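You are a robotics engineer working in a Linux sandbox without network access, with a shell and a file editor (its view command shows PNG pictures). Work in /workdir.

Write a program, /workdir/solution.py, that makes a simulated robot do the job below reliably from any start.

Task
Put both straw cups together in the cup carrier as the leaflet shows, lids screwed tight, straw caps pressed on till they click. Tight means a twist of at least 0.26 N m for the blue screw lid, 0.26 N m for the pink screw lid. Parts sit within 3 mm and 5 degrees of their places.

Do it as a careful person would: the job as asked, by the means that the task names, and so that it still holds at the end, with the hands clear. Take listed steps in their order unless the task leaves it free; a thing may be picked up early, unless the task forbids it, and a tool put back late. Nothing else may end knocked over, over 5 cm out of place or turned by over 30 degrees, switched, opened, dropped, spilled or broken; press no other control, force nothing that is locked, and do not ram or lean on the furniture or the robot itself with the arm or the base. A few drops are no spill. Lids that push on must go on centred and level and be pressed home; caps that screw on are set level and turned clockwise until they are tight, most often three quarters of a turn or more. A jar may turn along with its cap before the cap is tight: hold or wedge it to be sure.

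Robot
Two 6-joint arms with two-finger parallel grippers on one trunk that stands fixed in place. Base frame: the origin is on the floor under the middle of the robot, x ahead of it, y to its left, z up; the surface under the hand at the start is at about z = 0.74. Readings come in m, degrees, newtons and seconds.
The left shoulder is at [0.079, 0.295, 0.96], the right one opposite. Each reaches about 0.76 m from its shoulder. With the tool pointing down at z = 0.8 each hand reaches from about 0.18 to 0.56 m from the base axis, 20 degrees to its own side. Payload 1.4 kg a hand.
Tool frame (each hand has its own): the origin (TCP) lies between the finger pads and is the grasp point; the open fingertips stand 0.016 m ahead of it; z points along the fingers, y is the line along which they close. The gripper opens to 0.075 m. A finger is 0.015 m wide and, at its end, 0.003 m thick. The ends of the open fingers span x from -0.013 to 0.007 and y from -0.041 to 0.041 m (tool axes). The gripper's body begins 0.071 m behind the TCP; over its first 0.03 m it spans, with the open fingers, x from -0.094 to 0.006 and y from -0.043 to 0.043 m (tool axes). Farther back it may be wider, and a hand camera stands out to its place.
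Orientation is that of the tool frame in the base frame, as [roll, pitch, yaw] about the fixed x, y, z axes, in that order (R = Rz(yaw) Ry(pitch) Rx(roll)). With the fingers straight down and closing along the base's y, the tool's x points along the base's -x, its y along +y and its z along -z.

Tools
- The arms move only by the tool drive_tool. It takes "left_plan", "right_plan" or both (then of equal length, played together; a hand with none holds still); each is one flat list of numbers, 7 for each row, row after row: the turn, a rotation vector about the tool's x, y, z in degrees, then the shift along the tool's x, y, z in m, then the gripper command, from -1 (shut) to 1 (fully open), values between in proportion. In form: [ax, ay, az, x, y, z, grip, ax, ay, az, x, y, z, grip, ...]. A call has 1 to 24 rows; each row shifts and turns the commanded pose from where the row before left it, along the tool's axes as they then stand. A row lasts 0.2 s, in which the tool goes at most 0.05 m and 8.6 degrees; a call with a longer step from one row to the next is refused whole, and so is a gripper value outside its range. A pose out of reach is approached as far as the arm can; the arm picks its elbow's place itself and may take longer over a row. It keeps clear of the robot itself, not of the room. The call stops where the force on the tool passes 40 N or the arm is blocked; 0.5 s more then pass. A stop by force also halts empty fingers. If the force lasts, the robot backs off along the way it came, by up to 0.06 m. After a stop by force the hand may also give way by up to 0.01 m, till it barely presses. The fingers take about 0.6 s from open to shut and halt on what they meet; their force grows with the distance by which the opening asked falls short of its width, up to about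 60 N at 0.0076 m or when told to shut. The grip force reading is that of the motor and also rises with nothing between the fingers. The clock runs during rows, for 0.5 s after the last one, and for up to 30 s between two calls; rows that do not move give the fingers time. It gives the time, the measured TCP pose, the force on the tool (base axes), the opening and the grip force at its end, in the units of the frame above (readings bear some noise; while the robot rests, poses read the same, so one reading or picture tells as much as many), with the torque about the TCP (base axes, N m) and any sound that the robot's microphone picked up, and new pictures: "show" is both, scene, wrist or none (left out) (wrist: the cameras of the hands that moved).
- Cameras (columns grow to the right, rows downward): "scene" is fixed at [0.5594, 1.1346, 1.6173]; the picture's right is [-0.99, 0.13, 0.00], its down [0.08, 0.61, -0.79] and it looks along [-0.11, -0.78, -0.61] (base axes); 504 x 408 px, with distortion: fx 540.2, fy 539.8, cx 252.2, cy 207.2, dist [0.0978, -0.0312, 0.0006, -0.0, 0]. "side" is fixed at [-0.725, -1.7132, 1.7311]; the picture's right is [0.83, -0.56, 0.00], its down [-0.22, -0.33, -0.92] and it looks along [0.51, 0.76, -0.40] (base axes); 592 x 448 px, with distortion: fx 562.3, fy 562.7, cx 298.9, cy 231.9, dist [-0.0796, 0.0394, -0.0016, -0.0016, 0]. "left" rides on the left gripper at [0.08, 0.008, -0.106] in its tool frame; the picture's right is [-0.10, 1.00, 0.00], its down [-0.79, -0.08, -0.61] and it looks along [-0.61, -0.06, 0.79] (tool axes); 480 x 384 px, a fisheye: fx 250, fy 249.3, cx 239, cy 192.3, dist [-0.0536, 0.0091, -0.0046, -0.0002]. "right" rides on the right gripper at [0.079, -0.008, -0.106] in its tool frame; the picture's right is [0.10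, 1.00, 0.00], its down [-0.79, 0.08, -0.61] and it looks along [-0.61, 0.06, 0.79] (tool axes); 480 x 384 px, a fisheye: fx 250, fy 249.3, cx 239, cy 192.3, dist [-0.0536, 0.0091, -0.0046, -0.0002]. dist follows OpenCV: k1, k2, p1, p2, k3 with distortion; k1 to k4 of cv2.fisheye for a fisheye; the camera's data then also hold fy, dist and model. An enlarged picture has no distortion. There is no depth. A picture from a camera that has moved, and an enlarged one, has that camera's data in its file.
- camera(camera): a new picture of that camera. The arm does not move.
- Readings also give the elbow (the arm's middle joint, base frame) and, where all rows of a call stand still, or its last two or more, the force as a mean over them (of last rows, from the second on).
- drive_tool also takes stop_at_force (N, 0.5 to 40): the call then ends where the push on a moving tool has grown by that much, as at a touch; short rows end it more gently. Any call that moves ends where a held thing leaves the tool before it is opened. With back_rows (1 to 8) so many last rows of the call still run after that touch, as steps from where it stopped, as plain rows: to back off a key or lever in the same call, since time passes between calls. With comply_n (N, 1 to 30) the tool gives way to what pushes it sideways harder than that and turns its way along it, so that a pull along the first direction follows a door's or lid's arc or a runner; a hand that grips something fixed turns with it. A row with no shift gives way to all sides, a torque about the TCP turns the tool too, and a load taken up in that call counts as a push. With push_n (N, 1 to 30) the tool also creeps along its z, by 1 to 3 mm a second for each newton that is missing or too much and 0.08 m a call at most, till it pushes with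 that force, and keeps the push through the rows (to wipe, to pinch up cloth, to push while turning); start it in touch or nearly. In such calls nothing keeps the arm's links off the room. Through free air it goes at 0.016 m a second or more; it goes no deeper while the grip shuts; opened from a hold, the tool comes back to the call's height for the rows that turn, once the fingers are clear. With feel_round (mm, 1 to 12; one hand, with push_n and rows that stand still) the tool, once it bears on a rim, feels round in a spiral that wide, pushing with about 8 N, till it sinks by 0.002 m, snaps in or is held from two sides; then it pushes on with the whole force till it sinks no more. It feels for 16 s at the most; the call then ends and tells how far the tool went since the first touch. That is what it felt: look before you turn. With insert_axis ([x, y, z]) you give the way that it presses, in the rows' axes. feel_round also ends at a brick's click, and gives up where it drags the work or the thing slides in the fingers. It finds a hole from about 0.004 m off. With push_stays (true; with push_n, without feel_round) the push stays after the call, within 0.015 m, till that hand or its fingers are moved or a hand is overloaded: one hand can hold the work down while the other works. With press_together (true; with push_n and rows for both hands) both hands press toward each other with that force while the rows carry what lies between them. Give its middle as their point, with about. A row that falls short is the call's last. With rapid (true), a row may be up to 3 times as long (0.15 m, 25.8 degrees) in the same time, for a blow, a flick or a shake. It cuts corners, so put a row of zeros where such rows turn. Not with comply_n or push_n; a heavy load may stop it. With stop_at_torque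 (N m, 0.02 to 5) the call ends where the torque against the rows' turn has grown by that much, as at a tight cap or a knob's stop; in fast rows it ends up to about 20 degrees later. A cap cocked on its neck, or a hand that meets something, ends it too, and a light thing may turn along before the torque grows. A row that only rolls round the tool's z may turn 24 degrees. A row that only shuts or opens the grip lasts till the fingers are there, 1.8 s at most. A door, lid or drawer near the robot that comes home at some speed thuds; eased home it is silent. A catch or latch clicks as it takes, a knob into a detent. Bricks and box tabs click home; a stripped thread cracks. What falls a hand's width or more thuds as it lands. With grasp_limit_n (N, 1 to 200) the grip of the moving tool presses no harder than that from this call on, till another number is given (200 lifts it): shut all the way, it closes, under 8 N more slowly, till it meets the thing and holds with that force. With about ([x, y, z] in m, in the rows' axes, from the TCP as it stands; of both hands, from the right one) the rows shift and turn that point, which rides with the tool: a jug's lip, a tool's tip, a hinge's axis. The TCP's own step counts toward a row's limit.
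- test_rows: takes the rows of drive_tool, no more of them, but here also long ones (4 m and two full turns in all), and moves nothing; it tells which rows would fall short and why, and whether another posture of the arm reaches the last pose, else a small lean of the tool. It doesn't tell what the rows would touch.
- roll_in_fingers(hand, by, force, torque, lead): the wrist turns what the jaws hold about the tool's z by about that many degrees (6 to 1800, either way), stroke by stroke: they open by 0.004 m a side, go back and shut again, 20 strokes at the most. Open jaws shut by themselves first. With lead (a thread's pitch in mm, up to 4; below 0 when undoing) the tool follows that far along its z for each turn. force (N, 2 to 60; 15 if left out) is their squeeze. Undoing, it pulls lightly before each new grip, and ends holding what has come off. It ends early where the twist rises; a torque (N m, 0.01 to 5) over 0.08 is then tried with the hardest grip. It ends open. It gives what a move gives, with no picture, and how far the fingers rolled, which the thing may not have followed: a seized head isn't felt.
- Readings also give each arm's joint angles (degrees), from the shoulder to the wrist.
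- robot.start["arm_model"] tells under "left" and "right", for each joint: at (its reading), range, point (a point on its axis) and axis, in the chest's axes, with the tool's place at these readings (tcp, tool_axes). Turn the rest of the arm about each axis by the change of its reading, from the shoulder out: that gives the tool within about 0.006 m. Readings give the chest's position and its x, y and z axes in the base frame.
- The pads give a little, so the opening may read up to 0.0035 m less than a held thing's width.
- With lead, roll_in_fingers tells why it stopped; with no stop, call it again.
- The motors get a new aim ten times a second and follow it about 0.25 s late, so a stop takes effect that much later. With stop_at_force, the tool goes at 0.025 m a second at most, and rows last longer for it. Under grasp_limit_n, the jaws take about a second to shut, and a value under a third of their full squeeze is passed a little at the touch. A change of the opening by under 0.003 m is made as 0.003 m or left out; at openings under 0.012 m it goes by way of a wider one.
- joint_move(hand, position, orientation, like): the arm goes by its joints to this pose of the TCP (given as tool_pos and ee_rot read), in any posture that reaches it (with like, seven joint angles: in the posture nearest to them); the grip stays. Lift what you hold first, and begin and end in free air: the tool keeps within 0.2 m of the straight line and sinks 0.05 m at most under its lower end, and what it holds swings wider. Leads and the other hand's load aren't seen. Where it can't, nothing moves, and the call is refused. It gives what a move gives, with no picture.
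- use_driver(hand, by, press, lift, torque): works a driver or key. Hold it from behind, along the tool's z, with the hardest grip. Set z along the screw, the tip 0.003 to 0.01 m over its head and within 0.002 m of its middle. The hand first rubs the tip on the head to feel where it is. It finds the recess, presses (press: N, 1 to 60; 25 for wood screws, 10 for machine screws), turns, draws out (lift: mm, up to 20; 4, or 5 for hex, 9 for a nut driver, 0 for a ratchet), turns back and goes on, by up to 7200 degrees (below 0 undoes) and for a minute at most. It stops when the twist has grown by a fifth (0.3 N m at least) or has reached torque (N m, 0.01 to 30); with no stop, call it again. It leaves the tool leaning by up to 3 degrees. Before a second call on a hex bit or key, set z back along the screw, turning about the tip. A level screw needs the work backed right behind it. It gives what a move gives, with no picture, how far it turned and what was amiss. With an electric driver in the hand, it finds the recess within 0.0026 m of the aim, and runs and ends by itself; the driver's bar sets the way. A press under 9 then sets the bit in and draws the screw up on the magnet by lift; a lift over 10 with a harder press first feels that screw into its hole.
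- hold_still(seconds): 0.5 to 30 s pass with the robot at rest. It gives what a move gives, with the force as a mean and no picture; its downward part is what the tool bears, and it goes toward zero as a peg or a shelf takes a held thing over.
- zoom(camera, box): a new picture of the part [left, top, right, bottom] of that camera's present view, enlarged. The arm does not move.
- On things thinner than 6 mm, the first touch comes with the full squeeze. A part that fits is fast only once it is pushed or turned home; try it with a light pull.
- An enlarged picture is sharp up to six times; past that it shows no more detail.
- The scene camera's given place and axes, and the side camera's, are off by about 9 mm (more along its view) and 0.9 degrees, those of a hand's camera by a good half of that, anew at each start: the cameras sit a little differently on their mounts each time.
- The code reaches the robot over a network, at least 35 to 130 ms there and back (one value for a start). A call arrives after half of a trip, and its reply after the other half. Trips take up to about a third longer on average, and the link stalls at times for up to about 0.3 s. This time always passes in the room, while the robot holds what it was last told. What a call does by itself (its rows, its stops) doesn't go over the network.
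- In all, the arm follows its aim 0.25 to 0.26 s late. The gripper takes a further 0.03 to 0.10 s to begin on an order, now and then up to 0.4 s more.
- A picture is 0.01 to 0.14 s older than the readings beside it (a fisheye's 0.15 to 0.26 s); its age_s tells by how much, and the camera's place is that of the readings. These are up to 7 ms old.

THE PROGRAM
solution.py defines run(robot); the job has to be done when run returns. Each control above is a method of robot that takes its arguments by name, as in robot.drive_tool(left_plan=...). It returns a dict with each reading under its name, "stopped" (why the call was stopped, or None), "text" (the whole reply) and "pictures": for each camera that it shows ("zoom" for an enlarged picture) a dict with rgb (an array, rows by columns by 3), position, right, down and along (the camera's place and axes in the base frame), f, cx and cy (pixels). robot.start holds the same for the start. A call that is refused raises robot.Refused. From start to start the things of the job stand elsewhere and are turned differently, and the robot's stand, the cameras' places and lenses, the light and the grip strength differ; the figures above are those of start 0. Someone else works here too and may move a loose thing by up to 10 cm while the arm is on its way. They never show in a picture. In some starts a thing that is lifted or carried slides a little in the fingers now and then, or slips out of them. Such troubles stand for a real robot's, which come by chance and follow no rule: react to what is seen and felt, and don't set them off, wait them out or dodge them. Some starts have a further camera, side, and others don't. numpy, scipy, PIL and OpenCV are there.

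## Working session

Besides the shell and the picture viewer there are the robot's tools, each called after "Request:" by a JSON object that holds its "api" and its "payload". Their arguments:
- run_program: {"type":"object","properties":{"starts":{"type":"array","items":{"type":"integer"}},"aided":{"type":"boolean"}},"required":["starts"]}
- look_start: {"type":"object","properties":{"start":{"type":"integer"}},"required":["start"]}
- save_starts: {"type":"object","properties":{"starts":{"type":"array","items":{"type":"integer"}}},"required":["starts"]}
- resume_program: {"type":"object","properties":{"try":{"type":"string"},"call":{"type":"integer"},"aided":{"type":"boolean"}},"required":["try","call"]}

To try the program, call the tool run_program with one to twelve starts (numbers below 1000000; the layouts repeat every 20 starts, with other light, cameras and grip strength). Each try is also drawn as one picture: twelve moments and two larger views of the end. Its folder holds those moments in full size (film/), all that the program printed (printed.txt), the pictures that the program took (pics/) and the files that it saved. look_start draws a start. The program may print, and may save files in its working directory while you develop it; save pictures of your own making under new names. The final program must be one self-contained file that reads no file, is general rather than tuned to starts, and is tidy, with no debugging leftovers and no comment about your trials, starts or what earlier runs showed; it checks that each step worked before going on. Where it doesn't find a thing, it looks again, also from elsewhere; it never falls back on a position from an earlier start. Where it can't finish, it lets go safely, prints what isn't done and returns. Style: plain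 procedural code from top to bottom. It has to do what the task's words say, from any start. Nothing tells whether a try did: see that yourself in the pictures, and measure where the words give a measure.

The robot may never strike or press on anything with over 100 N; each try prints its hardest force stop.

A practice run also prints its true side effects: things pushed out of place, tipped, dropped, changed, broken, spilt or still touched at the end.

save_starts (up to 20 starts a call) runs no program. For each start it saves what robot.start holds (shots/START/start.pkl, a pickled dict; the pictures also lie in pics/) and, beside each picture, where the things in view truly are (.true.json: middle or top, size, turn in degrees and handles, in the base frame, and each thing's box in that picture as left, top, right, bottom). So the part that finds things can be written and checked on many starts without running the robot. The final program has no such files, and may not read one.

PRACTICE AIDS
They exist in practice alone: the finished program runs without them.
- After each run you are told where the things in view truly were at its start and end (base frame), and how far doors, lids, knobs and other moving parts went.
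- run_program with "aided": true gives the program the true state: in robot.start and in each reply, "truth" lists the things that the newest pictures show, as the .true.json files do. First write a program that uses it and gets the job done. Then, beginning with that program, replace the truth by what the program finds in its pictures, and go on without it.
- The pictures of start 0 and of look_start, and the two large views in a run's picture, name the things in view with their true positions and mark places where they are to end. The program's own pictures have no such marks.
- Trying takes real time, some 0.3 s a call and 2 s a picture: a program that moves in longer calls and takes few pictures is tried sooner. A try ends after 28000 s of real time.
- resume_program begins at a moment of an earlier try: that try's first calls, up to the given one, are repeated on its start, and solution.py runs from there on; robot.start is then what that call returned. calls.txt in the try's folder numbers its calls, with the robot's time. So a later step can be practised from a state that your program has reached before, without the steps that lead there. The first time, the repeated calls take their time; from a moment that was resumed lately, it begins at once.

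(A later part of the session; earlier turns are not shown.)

View /workdir/v/layouts.png

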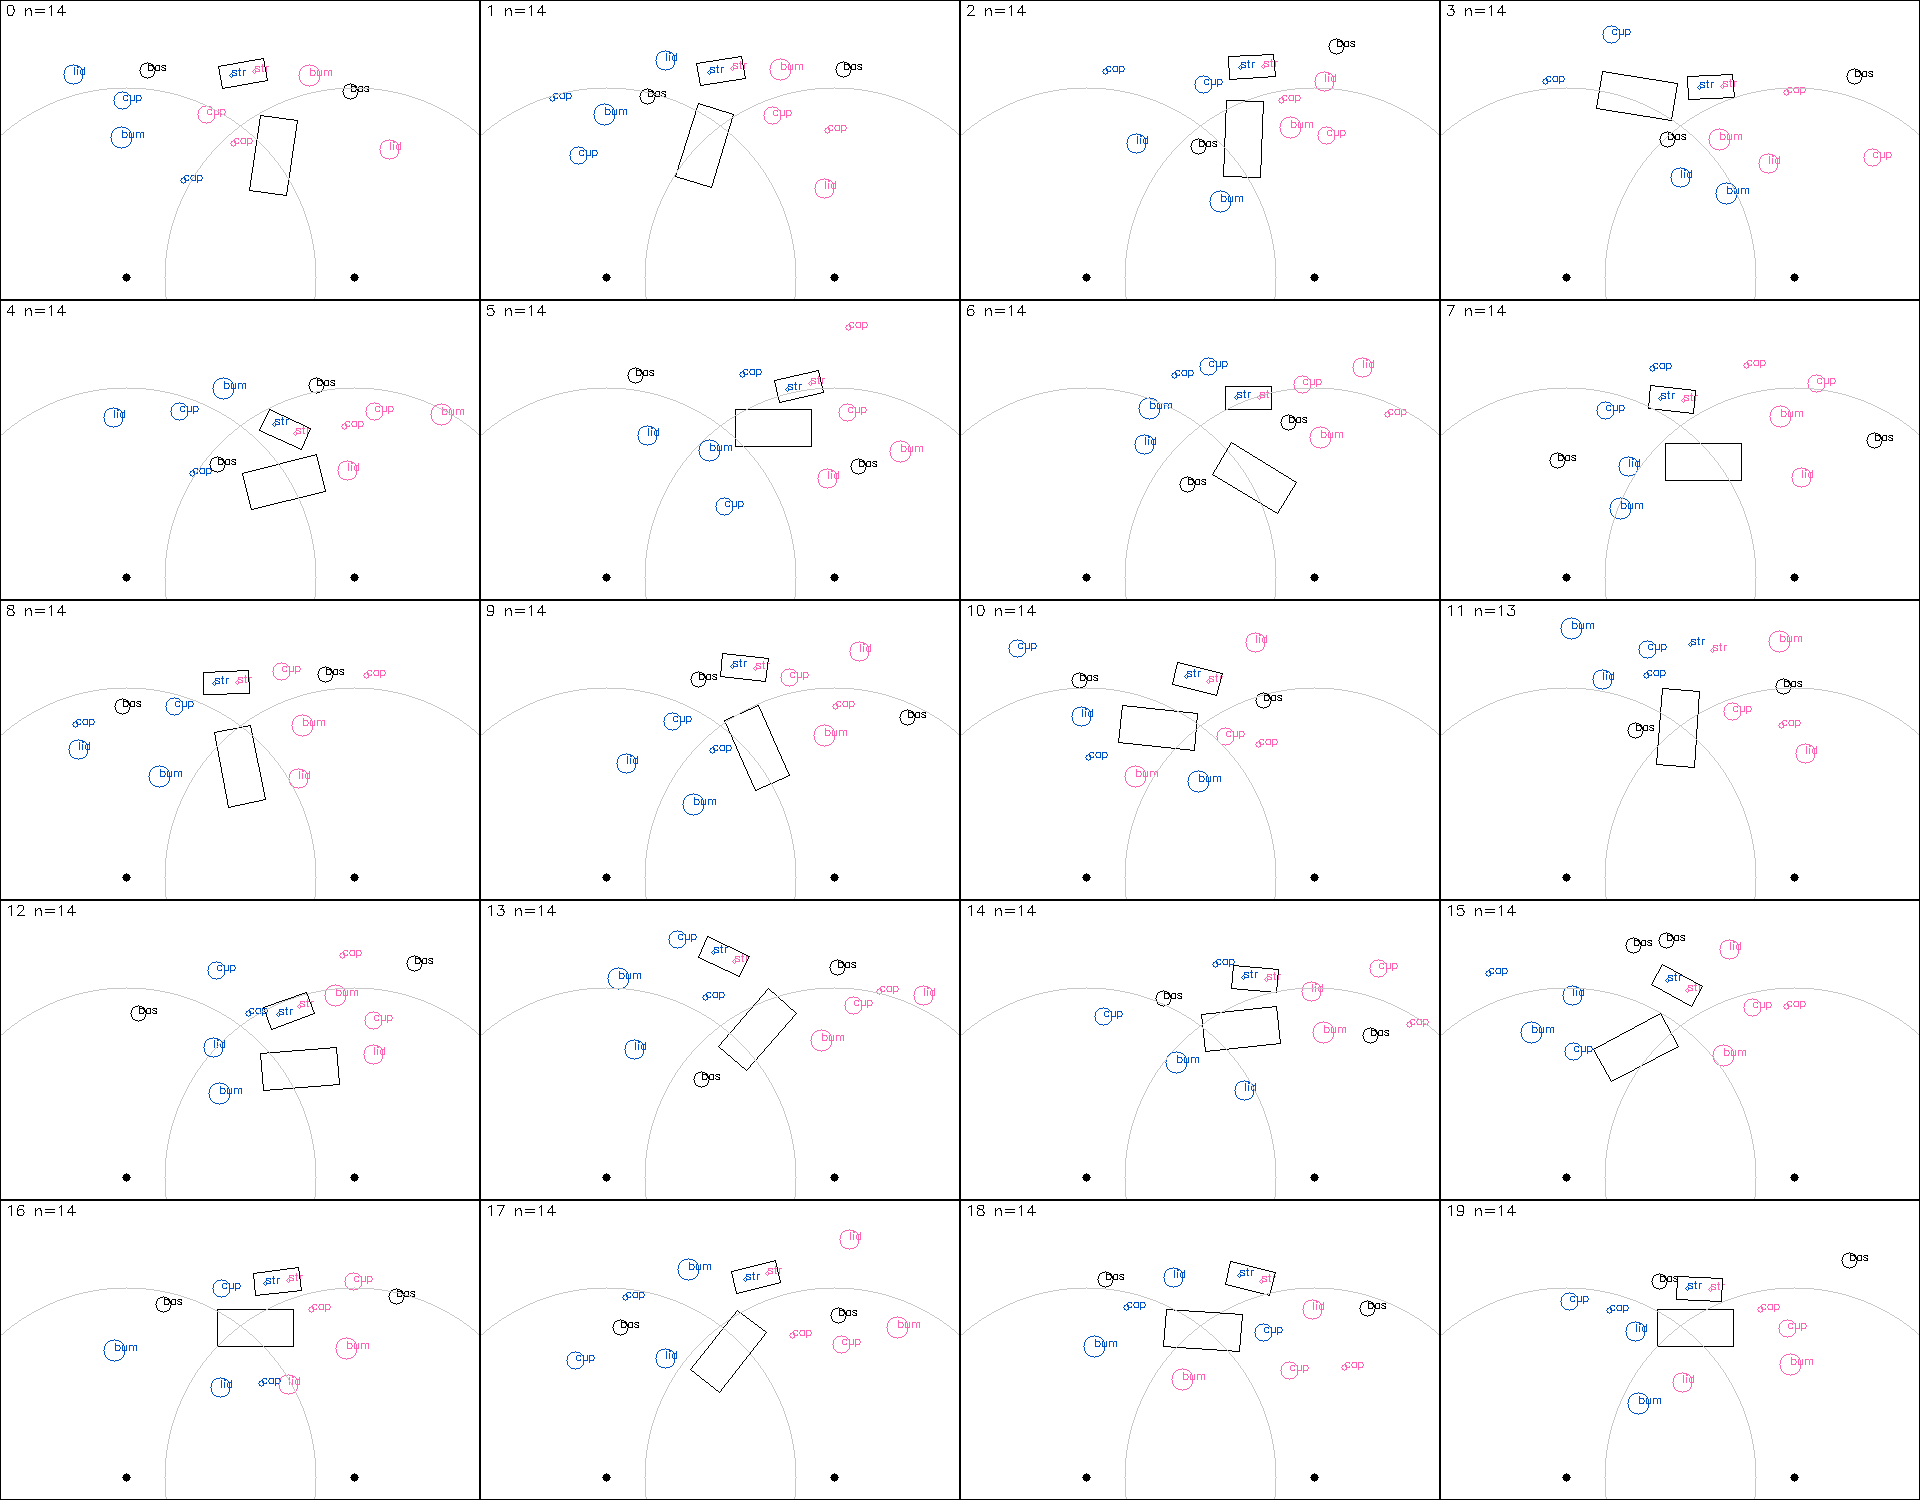

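```bash
cd /workdir; cat > solution.py <<'E'
import numpy as np, time
def run(robot):
    print([a for a in dir(robot) if not a.startswith('_')])
    t=time.time()
    r=robot.zoom(camera='scene',box=[250,35,400,220]); print(r['text'], time.time()-t); print({k:v for k,v in r['pictures']['zoom'].items() if k!='rgb'}, r['pictures']['zoom']['rgb'].shape)
    r=robot.zoom(camera='scene',box=[270,40,370,130])
    r=robot.zoom(camera='scene',box=[250,90,350,180])
    r=robot.zoom(camera='scene',box=[290,100,390,200])
    r=robot.zoom(camera='scene',box=[200,180,300,260])
    r=robot.zoom(camera='scene',box=[200,220,340,340])
    r=robot.zoom(camera='scene',box=[270,160,350,270])
    r=robot.zoom(camera='scene',box=[120,140,220,230])
    r=robot.zoom(camera='right',box=[200,100,300,180]); print(r['text'], time.time()-t); print({k:v for k,v in r['pictures']['zoom'].items() if k!='rgb'}, r['pictures']['zoom']['rgb'].shape)
    r=robot.zoom(camera='right',box=[0,0,480,384]); print(r['text'], time.time()-t); print({k:v for k,v in r['pictures']['zoom'].items() if k!='rgb'}, r['pictures']['zoom']['rgb'].shape)
    r=robot.camera(camera='right'); print(r['text'], time.time()-t);print(r.keys())
E
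```

```text
(no output)
```

Request:
{"api": "run_program", "payload": {"starts": [5], "aided": true}}

```text
start 5: the program ran to its end; ended at 2 s after 11 calls; force stops 0; side effects: none; picture: runs/002_start5/film.png
truly, at the start (base frame, m): cup carrier middle [0.452, -0.14, 0.748], turned -90.0 degrees; blue bumper middle [0.394, 0.027, 0.756], turned 171.0 degrees; blue cup middle [0.245, -0.013, 0.787], turned -27.0 degrees; fruit basket middle [0.591, 0.222, 0.779], turned -90.0 degrees; blue straw middle [0.555, -0.178, 0.81], turned 13.0 degrees; pink bumper middle [0.392, -0.474, 0.756], turned 13.0 degrees; pink cup middle [0.494, -0.336, 0.787], turned -178.0 degrees; fruit basket middle [0.351, -0.365, 0.779], turned -154.0 degrees; pink straw middle [0.569, -0.237, 0.81], turned 13.0 degrees; blue screw lid middle [0.434, 0.191, 0.755], turned 141.0 degrees; blue straw cap middle [0.594, -0.058, 0.749], turned 21.0 degrees; pink screw lid middle [0.32, -0.282, 0.755], turned -159.0 degrees; pink straw cap middle [0.717, -0.339, 0.749], turned 11.0 degrees; straw stand middle [0.562, -0.208, 0.76], turned -77.0 degrees
truly, at the end (base frame, m): cup carrier middle [0.452, -0.14, 0.748], turned -90.0 degrees; blue bumper middle [0.394, 0.027, 0.756], turned 171.0 degrees; blue cup middle [0.245, -0.013, 0.787], turned -27.0 degrees; fruit basket middle [0.591, 0.222, 0.779], turned -90.0 degrees; blue straw middle [0.555, -0.178, 0.81], turned 13.0 degrees; pink bumper middle [0.392, -0.474, 0.756], turned 13.0 degrees; pink cup middle [0.494, -0.336, 0.787], turned -178.0 degrees; fruit basket middle [0.351, -0.365, 0.779], turned -154.0 degrees; pink straw middle [0.569, -0.237, 0.81], turned 13.0 degrees; blue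 screw lid middle [0.434, 0.191, 0.755], turned 141.0 degrees; blue straw cap middle [0.594, -0.058, 0.749], turned 21.0 degrees; pink screw lid middle [0.32, -0.282, 0.755], turned -159.0 degrees; pink straw cap middle [0.717, -0.339, 0.749], turned 11.0 degrees; straw stand middle [0.562, -0.208, 0.76], turned -77.0 degrees
['Refused', 'start']
2.22 times; it has an f, cx and cy of its own 1.3043498992919922
{'position': array([-0.0318, -1.0611,  1.5649]), 'right': array([ 0.8729, -0.4879,  0.    ]), 'down': array([-0.3003, -0.5373, -0.7881]), 'along': array([ 0.3845,  0.688 , -0.6155]), 'f': 1201.6, 'cx': 91.2, 'cy': 379.8, 'age_s': 0.038} (408, 504, 3)
4.45 times; it has an f, cx and cy of its own 10.073705673217773
{'position': array([ 0.2462, -0.2309,  1.0829]), 'right': array([-0.1019,  0.9947,  0.0106]), 'down': array([0.7848, 0.0739, 0.6153]), 'along': array([ 0.6113,  0.071 , -0.7882]), 'f': 1113.4, 'cx': 185.0, 'cy': 490.8, 'age_s': 0.187} (480, 480, 3)
0.45 times; it has an f, cx and cy of its own 11.344121932983398
{'position': array([ 0.2462, -0.2309,  1.0829]), 'right': array([-0.1019,  0.9947,  0.0106]), 'down': array([0.7848, 0.0739, 0.6153]), 'along': array([ 0.6113,  0.071 , -0.7882]), 'f': 111.9, 'cx': 239.8, 'cy': 239.8, 'age_s': 0.17} (480, 480, 3)
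taken 12.738943338394165
dict_keys(['stopped', 'text', 'taken', 'truth', 'pictures'])
```

```bash
cd /workdir; ls -R runs/002_start5; cat runs/002_start5/calls.txt; cd runs/002_start5/pics; python3 -c "
import cv2,glob,numpy as np
fs=sorted(glob.glob('*zoom*.png')); print(fs)
ims=[cv2.imread(f) for f in fs[:8]]
cv2.imwrite('/workdir/v/z.png',np.vstack([np.hstack(ims[:4]),np.hstack(ims[4:])]))
"
```

```text
runs/002_start5:
calls.txt
film
film.png
pics
printed.txt
solution.py

runs/002_start5/film:
00_0s.png
01_0s.png
02_0s.png
03_0s.png
04_0s.png
05_0s.png
06_2s.png
07_2s.png
08_2s.png
09_2s.png
10_2s.png
11_2s.png

runs/002_start5/pics:
000_left.json
000_left.png
000_right.json
000_right.png
000_scene.json
000_scene.png
000_side.json
000_side.png
001_zoom.json
001_zoom.png
002_zoom.json
002_zoom.png
003_zoom.json
003_zoom.png
004_zoom.json
004_zoom.png
005_zoom.json
005_zoom.png
006_zoom.json
006_zoom.png
007_zoom.json
007_zoom.png
008_zoom.json
008_zoom.png
009_zoom.json
009_zoom.png
010_zoom.json
010_zoom.png
011_right.json
011_right.png
1 0.1 s zoom
2 0.3 s zoom
3 0.4 s zoom
4 0.6 s zoom
5 0.7 s zoom
6 0.9 s zoom
7 1.0 s zoom
8 1.2 s zoom
9 1.4 s zoom
10 1.5 s zoom
11 1.7 s camera
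['001_zoom.png', '002_zoom.png', '003_zoom.png', '004_zoom.png', '005_zoom.png', '006_zoom.png', '007_zoom.png', '008_zoom.png', '009_zoom.png', '010_zoom.png']
```

View /workdir/v/z.png

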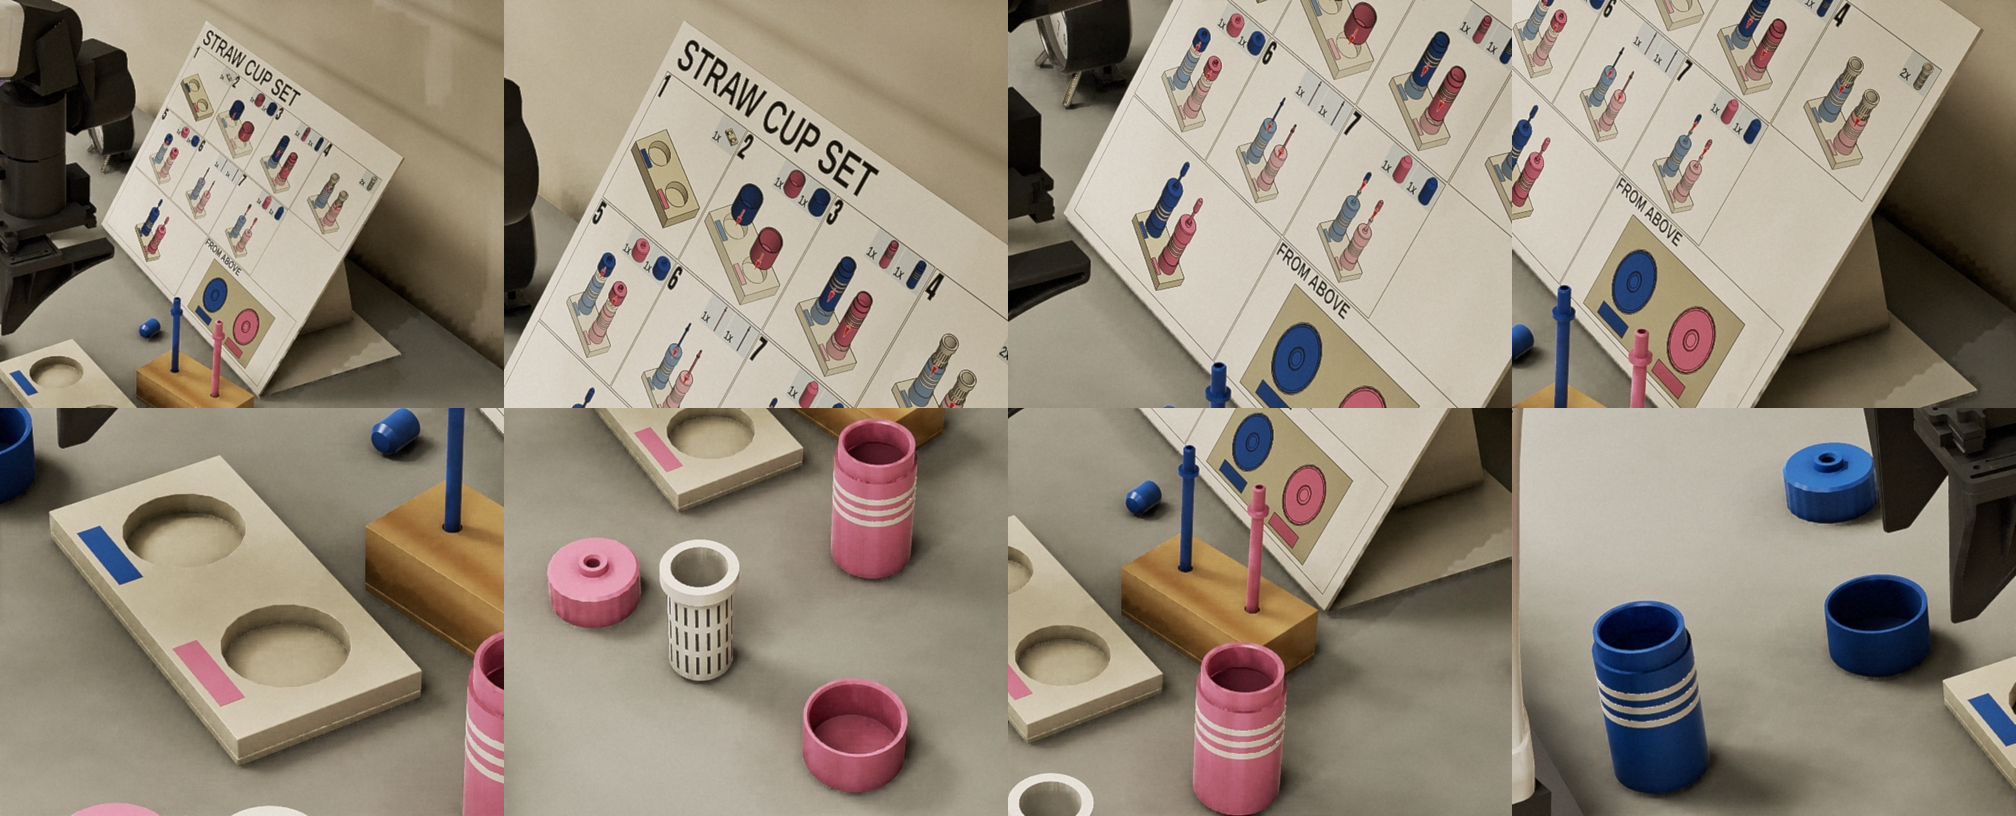

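```bash
cd /workdir; awk '{$1=$1};1' all.txt | grep -v == | sed 's/\[[^]]*\]//' | awk -F']' '{print $1}' | sort | uniq -c; python3 -c "
import pickle,numpy as np
np.set_printoptions(precision=4,suppress=True,linewidth=150)
from scipy.spatial.transform import Rotation as Ro
for i in (0,1,2,7):
  s=pickle.load(open(f'shots/{i}/start.pkl','rb'))
  for h in('left','right'):
    m=s['arm_model'][h]
    P=np.array(m['point']);A=np.array(m['axis']);at=np.array(m['at']);tcp=np.array(m['tcp']);T=np.array(m['tool_axes']).T
    tgt=np.array([0,0,0,90,90,90,0.])
    for j in range(7):
        if j==2: continue
        R=Ro.from_rotvec(A[j]/np.linalg.norm(A[j])*np.radians(tgt[j]-at[j])).as_matrix()
        P[j+1:]=(P[j+1:]-P[j])@R.T+P[j];A[j+1:]=A[j+1:]@R.T;tcp=R@(tcp-P[j])+P[j];T=R@T
    if i==0: print(h);print(P);print(A)
    print(h,tcp,T.ravel())
  for c in s['pictures']:
    p=s['pictures'][c]; print(c,p['f'],p['fy'],p['cx'],p['cy'],p['dist'],p['rgb'].shape)
    if c in('left','right'):
        R=Ro.from_euler('xyz',s[c+'_ee_rot'],degrees=True).as_matrix()
        print('   ',R.T@(p['position']-s[c+'_tool_pos']),R.T@p['right'],R.T@p['along'])
"
```

```text
     20 blue bumper  [0.059, 0.059, 0.032
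     20 blue cup  [0.052, 0.052, 0.094
     20 blue screw lid  [0.057, 0.057, 0.03
     20 blue straw  [0.014, 0.014, 0.13
     20 blue straw cap  [0.018, 0.018, 0.024
     20 cup carrier  [0.2, 0.098, 0.017
     40 fruit basket  [0.046, 0.046, 0.079
     20 pink bumper  [0.059, 0.059, 0.032
     20 pink cup  [0.052, 0.052, 0.094
     20 pink screw lid  [0.057, 0.057, 0.03
     20 pink straw  [0.014, 0.014, 0.13
     20 pink straw cap  [0.018, 0.018, 0.024
     19 straw stand  [0.12, 0.06, 0.04
left
[[ 0.06    0.3    -0.0409]
 [ 0.08    0.3    -0.    ]
 [ 0.08    0.3    -0.    ]
 [ 0.08    0.3     0.2639]
 [ 0.325   0.3     0.324 ]
 [ 0.3645  0.3     0.25  ]
 [ 0.325   0.3     0.2147]]
[[ 0.  0. -1.]
 [ 0.  1.  0.]
 [ 0.  0.  0.]
 [ 0.  1. -0.]
 [ 0.  1. -0.]
 [ 1.  0.  0.]
 [ 0. -0.  1.]]
left [0.2811 0.3    0.0837] [-1.     -0.     -0.      0.      1.      0.      0.0001  0.0001 -1.    ]
right
[[ 0.06   -0.3    -0.0409]
 [ 0.08   -0.3     0.    ]
 [ 0.08   -0.3     0.    ]
 [ 0.08   -0.3     0.264 ]
 [ 0.325  -0.3     0.324 ]
 [ 0.3645 -0.3     0.25  ]
 [ 0.325  -0.3     0.2147]]
[[ 0.      0.      1.    ]
 [-0.      1.      0.    ]
 [ 0.      0.      0.    ]
 [-0.      1.     -0.    ]
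 [-0.      1.     -0.    ]
 [-1.     -0.     -0.0001]
 [ 0.     -0.0001 -1.    ]]
right [ 0.281  -0.3     0.0837] [-1.      0.      0.      0.      1.     -0.0001 -0.0001 -0.0001 -1.    ]
scene 540.2 539.8 252.2 207.2 [ 0.0978 -0.0312  0.0006 -0.      0.    ] (408, 504, 3)
right 250.0 249.3 239.0 192.3 [-0.0536  0.0091 -0.0046 -0.0002] (384, 480, 3)
    [ 0.0793 -0.0078 -0.105 ] [ 0.0989  0.9952 -0.0015] [-0.6072  0.0617  0.7922]
left 250.0 249.3 239.0 192.3 [-0.0536  0.0091 -0.0046 -0.0002] (384, 480, 3)
    [ 0.0793  0.008  -0.1058] [-0.0975  0.9952 -0.0009] [-0.608  -0.0588  0.7918]
side 562.3 562.7 298.9 231.9 [-0.0796  0.0394 -0.0016 -0.0016  0.    ] (448, 592, 3)
left [0.2809 0.3    0.0837] [-1.      0.      0.      0.      1.      0.0001 -0.      0.0001 -1.    ]
right [ 0.281  -0.3     0.0837] [-1.     -0.0001  0.     -0.0001  1.      0.     -0.     -0.     -1.    ]
scene 456.7 456.4 252.2 207.2 [ 0.0978 -0.0312  0.0006 -0.      0.    ] (408, 504, 3)
right 250.0 249.3 239.0 192.3 [-0.0536  0.0091 -0.0046 -0.0002] (384, 480, 3)
    [ 0.0795 -0.008  -0.105 ] [0.0976 0.9952 0.0009] [-0.6115  0.0592  0.7891]
left 250.0 249.3 239.0 192.3 [-0.0536  0.0091 -0.0046 -0.0002] (384, 480, 3)
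    [ 0.0796  0.0076 -0.1059] [-0.0985  0.9952  0.0005] [-0.6102 -0.0608  0.79  ]
side 562.3 562.7 298.9 231.9 [-0.0796  0.0394 -0.0016 -0.0016  0.    ] (448, 592, 3)
left [0.281  0.3    0.0837] [-1.0001 -0.0001 -0.0001 -0.0001  1.     -0.      0.0001 -0.     -1.    ]
right [ 0.2811 -0.3     0.0836] [-1.      0.     -0.      0.      1.      0.      0.0001 -0.     -1.    ]
scene 535.5 535.2 252.2 207.2 [ 0.0978 -0.0312  0.0006 -0.      0.    ] (408, 504, 3)
right 250.0 249.3 239.0 192.3 [-0.0536  0.0091 -0.0046 -0.0002] (384, 480, 3)
    [ 0.0793 -0.0079 -0.1055] [0.0989 0.9951 0.0004] [-0.6093  0.0602  0.7906]
left 250.0 249.3 239.0 192.3 [-0.0536  0.0091 -0.0046 -0.0002] (384, 480, 3)
    [ 0.0801  0.0075 -0.1057] [-0.0957  0.9954 -0.0006] [-0.6096 -0.058   0.7906]
side 562.3 562.7 298.9 231.9 [-0.0796  0.0394 -0.0016 -0.0016  0.    ] (448, 592, 3)
left [0.281  0.3    0.0837] [-1.     -0.     -0.     -0.      1.     -0.      0.0001 -0.     -1.    ]
right [ 0.281  -0.3     0.0837] [-1.     -0.      0.0001  0.      1.     -0.     -0.0001 -0.0001 -1.    ]
scene 403.3 403.0 252.2 207.2 [ 0.0978 -0.0312  0.0006 -0.      0.    ] (408, 504, 3)
right 250.0 249.3 239.0 192.3 [-0.0536  0.0091 -0.0046 -0.0002] (384, 480, 3)
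    [ 0.0792 -0.0078 -0.1053] [0.0975 0.9952 0.0005] [-0.6109  0.0595  0.7894]
left 250.0 249.3 239.0 192.3 [-0.0536  0.0091 -0.0046 -0.0002] (384, 480, 3)
    [ 0.0789  0.0081 -0.1058] [-0.0987  0.9951  0.0018] [-0.6101 -0.062   0.7899]
side 562.3 562.7 298.9 231.9 [-0.0796  0.0394 -0.0016 -0.0016  0.    ] (448, 592, 3)
```

```bash
cd /workdir; mkdir -p dev; cat > dev/kin.py <<'E'
import numpy as np, time, pickle
from scipy.spatial.transform import Rotation as Ro
np.set_printoptions(precision=4,suppress=True,linewidth=170)
def rot(v): return Ro.from_rotvec(v).as_matrix()
def Rz(a): return rot([0,0,np.radians(a)])
def Ry(a): return rot([0,np.radians(a),0])
def Rx(a): return rot([np.radians(a),0,0])
DOWN=np.diag([-1.,1,-1])
SIDE={'left':1,'right':-1}
def tool(yaw,tilt,lean=0): return Rz(yaw)@Ry(-tilt)@Rx(lean)@DOWN
def fk(hand,q):
    s=SIDE[hand]
    R=Rz(-s*q[0]); p=np.array([.06,.3*s,.96])+R@[.02,0,0]
    R=R@Ry(q[1]); p=p+R@[0,0,.264]
    R=R@Ry(q[3]-90); p=p+R@[.245,0,.06]
    R=R@Ry(q[4]-90); p=p+R@[0,0,-.074]
    R=R@Rx(s*(q[5]-90))@Rz(s*q[6]); p=p+R@[-.044,0,-.1663]
    return p,R@DOWN
def ik(hand,p,R):
    s=SIDE[hand]; G=R@DOWN
    w=p-G@[-.044,0,-.1663]-[.06,.3*s,.96]
    a=np.degrees(np.arctan2(w[1],w[0])); M=Rz(-a)@G
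    pit,b,c=Ro.from_matrix(M).as_euler('YXZ',degrees=True)
    r=np.hypot(w[0],w[1])-.02+.074*np.sin(np.radians(pit)); z=w[2]+.074*np.cos(np.radians(pit))
    d=np.hypot(r,z); L1,L2=.264,np.hypot(.245,.06)
    if d>L1+L2: return None
    bend=np.degrees(np.arccos((d*d-L1*L1-L2*L2)/(2*L1*L2)))
    q2=np.degrees(np.arctan2(r,z)-np.arccos((d*d+L1*L1-L2*L2)/(2*L1*d)))
    q3=bend+13.76
    return np.array([-s*a,q2,0,q3,pit-q2-q3+180,90+s*b,s*c])
def pose(r,hand): return np.array(r[hand+'_tool_pos']),Ro.from_euler('xyz',r[hand+'_ee_rot'],degrees=True).as_matrix()
def rows_to(p0,R0,p1,R1,grip,step=.04,turn=8):
    rv=Ro.from_matrix(R0.T@R1).as_rotvec()
    n=int(max(1,np.ceil(np.linalg.norm(p1-p0)/step),np.ceil(np.degrees(np.linalg.norm(rv))/turn)))
    out=[]
    for i in range(n):
        R=R0@rot(rv*i/n)
        out.append([*np.degrees(rv/n),*(R.T@(p1-p0)/n),grip])
    return out
def flat(rows): return [float(x) for r in rows for x in r]
E
cat > dev/e1.py <<'E'
def run(robot):
    r=robot.start
    for h in SIDE:
        p,R=pose(r,h); q=np.array(r[h+'_joint angles']); print(fk(h,q)[0]-p, ik(h,p,R)-q)
    h='right'
    p,R=pose(r,h)
    log=[]
    def go(p1,R1,g=1,**kw):
        nonlocal p,R
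        t=time.time()
        rows=rows_to(p,R,np.array(p1),R1,g)
        r=robot.drive_tool(right_plan=flat(rows),**kw)
        p,R=np.array(p1),R1
        pm,Rm=pose(r,h)
        print('t',r['time_s'],'n',len(rows),'cmd',p,'err',(pm-p)*1000,np.degrees(Ro.from_matrix(Rm@R.T).as_rotvec()),'F',r['right_ft_force'],r['right_torque'],r['stopped'],'%.1f'%(time.time()-t))
        log.append(r)
        return r
    r=go(p,R); print(r['text'])
    go(p,R);go(p,R)
    for k in range(2):
        go(p+[.1,0,0],R); go(p-[.1,0,0],R)
    for d in ([.002,0,0],)*4+([0,.002,0],)*4+([0,0,-.002],)*4+([0,0,.002],)*4:
        go(p+d,R)
    r=go([.38,-.2,.9],tool(0,0),show='wrist'); print(r['text'])
    go(p,R);go(p,R)
    r=robot.hold_still(seconds=2); print(r['text'])
    go([.40,-.17,.87],tool(0,0),show='wrist')
    go([.42,-.17,.87],tool(30,20),show='wrist')
    go([.42,-.17,.87],tool(80,0),show='wrist')
    go([.42,-.17,.87],tool(-60,0),show='wrist')
    go([.42,-.17,.95],tool(0,0),show='wrist')
    go([.35,-.2,.95],tool(0,-20),0,show='wrist')
    go([.35,-.2,.95],tool(0,-20),-1,show='wrist')
    go([.35,-.2,.95],tool(0,-20),-1,show='both')
    pickle.dump(log,open('log.pkl','wb'))
E
cat dev/kin.py dev/e1.py > solution.py
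```

```text
(no output)
```

Request:
{"api": "run_program", "payload": {"starts": [5], "aided": true}}

```text
start 5: the program ran to its end; ended at 42 s after 35 calls; force stops 0; side effects: none; picture: runs/003_start5/film.png
truly, at the start (base frame, m): cup carrier middle [0.452, -0.14, 0.748], turned -90.0 degrees; blue bumper middle [0.394, 0.027, 0.756], turned 171.0 degrees; blue cup middle [0.245, -0.013, 0.787], turned -27.0 degrees; fruit basket middle [0.591, 0.222, 0.779], turned -90.0 degrees; blue straw middle [0.555, -0.178, 0.81], turned 13.0 degrees; pink bumper middle [0.392, -0.474, 0.756], turned 13.0 degrees; pink cup middle [0.494, -0.336, 0.787], turned -178.0 degrees; fruit basket middle [0.351, -0.365, 0.779], turned -154.0 degrees; pink straw middle [0.569, -0.237, 0.81], turned 13.0 degrees; blue screw lid middle [0.434, 0.191, 0.755], turned 141.0 degrees; blue straw cap middle [0.594, -0.058, 0.749], turned 21.0 degrees; pink screw lid middle [0.32, -0.282, 0.755], turned -159.0 degrees; pink straw cap middle [0.717, -0.339, 0.749], turned 11.0 degrees; straw stand middle [0.562, -0.208, 0.76], turned -77.0 degrees
truly, at the end (base frame, m): cup carrier middle [0.452, -0.14, 0.748], turned -90.0 degrees; blue bumper middle [0.394, 0.027, 0.756], turned 171.0 degrees; blue cup middle [0.245, -0.013, 0.787], turned -27.0 degrees; fruit basket middle [0.591, 0.222, 0.779], turned -90.0 degrees; blue straw middle [0.555, -0.178, 0.81], turned 13.0 degrees; pink bumper middle [0.392, -0.474, 0.756], turned 13.0 degrees; pink cup middle [0.494, -0.336, 0.787], turned -178.0 degrees; fruit basket middle [0.351, -0.365, 0.779], turned -154.0 degrees; pink straw middle [0.569, -0.237, 0.81], turned 13.0 degrees; blue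 screw lid middle [0.434, 0.191, 0.755], turned 141.0 degrees; blue straw cap middle [0.594, -0.058, 0.749], turned 21.0 degrees; pink screw lid middle [0.32, -0.282, 0.755], turned -159.0 degrees; pink straw cap middle [0.717, -0.339, 0.749], turned 11.0 degrees; straw stand middle [0.562, -0.208, 0.76], turned -77.0 degrees; leaflet middle [0.749, -0.025, 0.873], turned -95.0 degrees
, -0.2007, 0.904]
right_ee_rot: [179.5, 0.2, -179.8]
right_ft_force: [-2.2, -0.7, 1.4]
right_torque: [0.03, 0.08, 0.08]
right_finger_gap: 0.075
right_finger_force: 0.0
right_joint angles: [15.2, 24.2, 0.0, 92.4, 63.1, 89.6, 14.9]
right_elbow: [0.184, -0.2661, 1.2007]
right joints allow a turn about the tool's z of: [100.0, -140.0]
chest position: [0.0, -0.0001, 0.96]
chest axes: [[1.0, 0.0, 0.0], [0.0, 1.0, 0.0], [0.0, 0.0, 1.0]]
t 23.5 n 1 cmd [ 0.38 -0.2   0.9 ] err [-2.1 -0.8  4.1] [ 0.5003 -0.1991  0.2009] F [-2.1, -1.5, 0.6] [0.06, 0.06, 0.06] None 1.5
t 24.3 n 1 cmd [ 0.38 -0.2   0.9 ] err [-2.  -0.7  4. ] [ 0.5003 -0.1991  0.2009] F [-1.9, -0.5, 0.3] [0.0, 0.04, 0.05] None 1.6
time_s: 26.9
left_tool_pos: [0.2688, 0.042, 0.9873]
left_ee_rot: [-179.3, -0.1, 179.7]
left_ft_force: [0.0, -0.6, 0.4]
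left_mean force: [0.15, 0.0, 0.06]
left_torque: [0.01, 0.0, -0.01]
left_finger_gap: 0.075
left_finger_force: 0.1
left_joint angles: [45.3, 19.5, 0.0, 80.0, 80.1, 89.4, 45.0]
left_elbow: [0.1359, 0.2231, 1.209]
right_tool_pos: [0.378, -0.2007, 0.904]
right_ee_rot: [179.5, 0.2, -179.8]
right_ft_force: [-2.9, -0.6, 0.5]
right_mean force: [-2.31, -1.05, 0.29]
right_torque: [-0.02, 0.07, 0.05]
right_finger_gap: 0.075
right_finger_force: 0.1
right_joint angles: [15.2, 24.3, 0.0, 92.4, 63.1, 89.6, 14.9]
right_elbow: [0.184, -0.2661, 1.2007]
chest position: [0.0, -0.0001, 0.96]
chest axes: [[1.0, 0.0, 0.0], [0.0, 1.0, 0.0], [0.0, 0.0, 1.0]]
t 28.1 n 2 cmd [ 0.4  -0.17  0.87] err [-3.2 -2.8  3.3] [0.3997 0.2007 0.1993] F [-6.9, -3.4, -1.0] [0.02, 0.02, 0.05] None 5.2
t 29.8 n 5 cmd [ 0.42 -0.17  0.87] err [ 0.1 -0.9 -3.2] [-0.4782  0.6482 -0.6335] F [8.0, 3.0, -0.6] [0.04, 0.09, -0.1] None 5.7
t 31.9 n 7 cmd [ 0.42 -0.17  0.87] err [-1.1 -0.3  1.6] [ 0.6535 -0.3208 -0.4012] F [0.3, -0.2, -0.7] [0.09, 0.01, -0.1] None 5.1
t 36.1 n 18 cmd [ 0.42 -0.17  0.87] err [-0.7  1.  -3.8] [-0.2473  1.0143  0.8026] F [5.4, 1.0, 0.6] [-0.02, 0.03, 0.05] None 12.4
t 38.4 n 8 cmd [ 0.42 -0.17  0.95] err [ 0.  -0.8  1.1] [ 0.1979 -0.401  -0.5993] F [-5.6, -2.6, -2.3] [0.03, -0.05, -0.06] None 6.5
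t 39.6 n 3 cmd [ 0.35 -0.2   0.95] err [24.5  9.9 -2.6] [-0.2949 -7.5997 -0.0161] F [3.8, 0.6, 1.5] [0.01, -0.06, -0.06] None 3.7
t 40.7 n 1 cmd [ 0.35 -0.2   0.95] err [23.5  9.6 -2.4] [-0.1984 -7.2998 -0.0435] F [-0.7, 0.5, -0.2] [-0.05, -0.08, -0.01] None 4.4
t 41.5 n 1 cmd [ 0.35 -0.2   0.95] err [23.5  9.6 -2.4] [-0.1984 -7.2998 -0.0435] F [-0.3, 0.1, -1.0] [-0.06, -0.04, -0.01] None 3.0
```

```bash
cd /workdir; ls runs/003_start5 runs/003_start5/pics; head -52 runs/003_start5/printed.txt; cd runs/003_start5/pics; python3 -c "
import cv2,glob,numpy as np
fs=sorted(glob.glob('*right.png')); print(fs)
ims=[cv2.imread(f) for f in fs[:12]]
while len(ims)<12: ims.append(ims[0]*0)
cv2.imwrite('/workdir/v/z.png',np.vstack([np.hstack(ims[:4]),np.hstack(ims[4:8]),np.hstack(ims[8:])]))
"
```

```text
runs/003_start5:
calls.txt
film
film.png
log.pkl
pics
printed.txt
solution.py

runs/003_start5/pics:
000_left.json
000_left.png
000_right.json
000_right.png
000_scene.json
000_scene.png
000_side.json
000_side.png
028_right.json
028_right.png
033_right.json
033_right.png
034_right.json
034_right.png
035_right.json
035_right.png
036_right.json
036_right.png
038_right.json
038_right.png
039_right.json
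039_right.png
040_right.json
040_right.png
041_right.json
041_right.png
041_scene.json
041_scene.png
[-0.0002 -0.0002  0.0001] [-0.0316 -0.0233  0.      0.0511 -0.0517  0.0341 -0.0289]
[ 0.0003 -0.0001  0.0003] [-0.011   0.0037  0.      0.066  -0.007  -0.035   0.0895]
t 0.8 n 1 cmd [ 0.3261 -0.2213  0.9781] err [ 0.  -0.1  0. ] [0. 0. 0.] F [0.4, -0.1, 0.1] [0.01, -0.02, -0.01] None 2.5
time_s: 0.8
left_tool_pos: [0.2688, 0.0421, 0.9873]
left_ee_rot: [-179.3, -0.2, 179.7]
left_ft_force: [-0.3, -0.4, -0.2]
left_mean force: [0.14, 0.0, 0.1]
left_torque: [0.01, 0.0, -0.03]
left_finger_gap: 0.075
left_finger_force: 0.1
left_joint angles: [45.3, 19.5, 0.0, 80.0, 80.1, 89.4, 45.0]
left_elbow: [0.1359, 0.2231, 1.209]
right_tool_pos: [0.3261, -0.2214, 0.9781]
right_ee_rot: [179.4, 0.2, -179.8]
right_ft_force: [0.4, -0.1, 0.1]
right_mean force: [0.19, 0.02, -0.06]
right_torque: [0.01, -0.02, -0.01]
right_finger_gap: 0.075
right_finger_force: 0.1
right_joint angles: [14.0, 10.1, 0.0, 93.9, 75.6, 89.5, 13.7]
right_elbow: [0.1238, -0.284, 1.22]
right joints allow a turn about the tool's z of: [110.0, -140.0]
chest position: [0.0, -0.0001, 0.96]
chest axes: [[1.0, 0.0, 0.0], [0.0, 1.0, 0.0], [0.0, 0.0, 1.0]]
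t 1.7 n 1 cmd [ 0.3261 -0.2213  0.9781] err [ 0.  -0.1  0. ] [0. 0. 0.] F [0.2, 0.7, 0.4] [0.0, 0.0, 0.0] None 2.5
t 2.5 n 1 cmd [ 0.3261 -0.2213  0.9781] err [ 0.  -0.1  0. ] [0. 0. 0.] F [0.0, 0.2, 0.6] [-0.04, 0.03, 0.01] None 1.8
t 3.8 n 3 cmd [ 0.4261 -0.2213  0.9781] err [-2.2  1.3  2. ] [ 0.0009 -0.5    -0.2   ] F [-10.6, -1.6, -4.0] [0.0, -0.05, -0.1] None 2.3
t 5.0 n 3 cmd [ 0.3261 -0.2213  0.9781] err [ 0.3 -2.  -0.7] [-0.2037  0.5988  0.3003] F [5.0, 0.6, 2.0] [0.0, 0.13, 0.08] None 4.2
t 6.3 n 3 cmd [ 0.4261 -0.2213  0.9781] err [-1.   1.   2.7] [ 0.001 -0.6   -0.2  ] F [-8.9, -0.9, -4.4] [0.0, -0.06, -0.05] None 4.4
t 7.6 n 3 cmd [ 0.3261 -0.2213  0.9781] err [ 2.  -1.6 -1. ] [-0.2031  0.4988  0.3002] F [6.5, 0.7, 2.3] [-0.05, 0.1, 0.06] None 2.3
t 8.4 n 1 cmd [ 0.3281 -0.2213  0.9781] err [-0.6 -1.4 -1.3] [-0.2043  0.6988  0.3005] F [0.7, -0.3, -1.4] [0.02, 0.01, 0.07] None 1.7
t 9.3 n 1 cmd [ 0.3301 -0.2213  0.9781] err [-2.5 -1.3 -1.3] [-0.2043  0.6988  0.3005] F [-2.8, -0.8, -2.7] [-0.01, 0.01, 0.07] None 2.4
t 10.1 n 1 cmd [ 0.3321 -0.2213  0.9781] err [-3.4 -1.7 -0.7] [-0.1026  0.4995  0.2001] F [-1.9, -1.1, -2.4] [-0.03, 0.0, -0.02] None 1.8
t 11.0 n 1 cmd [ 0.3341 -0.2213  0.9781] err [-3.7 -1.2  0.9] [-0.101   0.1995  0.1998] F [-5.8, -2.2, -3.8] [-0.02, -0.04, 0.04] None 3.2
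t 11.8 n 1 cmd [ 0.3341 -0.2193  0.9781] err [-2.4 -2.1  0.7] [-0.0005  0.1     0.2   ] F [-5.2, -1.5, -3.4] [0.01, -0.01, 0.04] None 2.6
t 12.6 n 1 cmd [ 0.3341 -0.2173  0.9781] err [-2.4 -2.3  0.7] [-0.  -0.   0.3] F [-1.5, -1.6, -1.8] [0.02, 0.01, 0.02] None 2.6
t 13.5 n 1 cmd [ 0.3341 -0.2153  0.9781] err [-2.6 -2.5  0.7] [-0.  -0.   0.3] F [-3.9, -1.4, -2.2] [0.0, -0.02, 0.05] None 2.4
t 14.3 n 1 cmd [ 0.3341 -0.2133  0.9781] err [-2.8 -2.1  0.1] [-0.0012  0.2     0.3   ] F [-3.7, -1.2, -1.9] [-0.01, 0.01, 0.05] None 2.0
t 15.2 n 1 cmd [ 0.3341 -0.2133  0.9761] err [-1.9 -2.   1.7] [-0.  -0.   0.3] F [-2.1, -1.4, -0.3] [-0.01, 0.02, 0.05] None 1.5
t 16.1 n 1 cmd [ 0.3341 -0.2133  0.9741] err [-1.  -1.3  3.2] [ 0.1012 -0.1994  0.3005] F [2.0, -1.1, 3.3] [-0.02, 0.09, 0.06] None 3.0
t 16.9 n 1 cmd [ 0.3341 -0.2133  0.9721] err [ 0.6 -1.1  4.6] [ 0.103  -0.4994  0.3008] F [0.1, -1.0, 1.9] [-0.01, 0.07, 0.05] None 2.2
t 17.8 n 1 cmd [ 0.3341 -0.2133  0.9701] err [ 0.5 -0.9  5.1] [ 0.103  -0.4994  0.3008] F [0.6, -0.6, 2.5] [-0.03, 0.08, 0.07] None 1.4
t 18.6 n 1 cmd [ 0.3341 -0.2133  0.9721] err [ 0.3 -1.1  3.2] [ 0.103  -0.4994  0.3008] F [-0.2, -1.1, 1.4] [0.01, 0.04, 0.05] None 1.6
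t 19.5 n 1 cmd [ 0.3341 -0.2133  0.9741] err [-0.  -1.   1.3] [ 0.1024 -0.3994  0.3007] F [-2.9, -1.4, -1.3] [0.03, -0.03, 0.08] None 1.5
t 20.3 n 1 cmd [ 0.3341 -0.2133  0.9761] err [-1.3 -1.4 -0.4] [ 0.0006 -0.1     0.3   ] F [-3.2, -1.0, -2.0] [0.04, -0.05, 0.05] None 1.5
t 21.4 n 1 cmd [ 0.3341 -0.2133  0.9781] err [-1.4 -1.3 -1. ] [-0.  -0.   0.3] F [-4.2, -1.3, -2.8] [0.02, -0.07, 0.05] None 2.4
t 22.6 n 3 cmd [ 0.38 -0.2   0.9 ] err [-2.  -0.7  4. ] [ 0.5003 -0.1991  0.2009] F [-2.2, -0.7, 1.4] [0.03, 0.08, 0.08] None 3.5
time_s: 22.6
left_tool_pos: [0.2688, 0.042, 0.9873]
left_ee_rot: [-179.3, -0.1, 179.7]
left_ft_force: [-0.3, 0.0, 0.4]
['000_right.png', '028_right.png', '033_right.png', '034_right.png', '035_right.png', '036_right.png', '038_right.png', '039_right.png', '040_right.png', '041_right.png']
```

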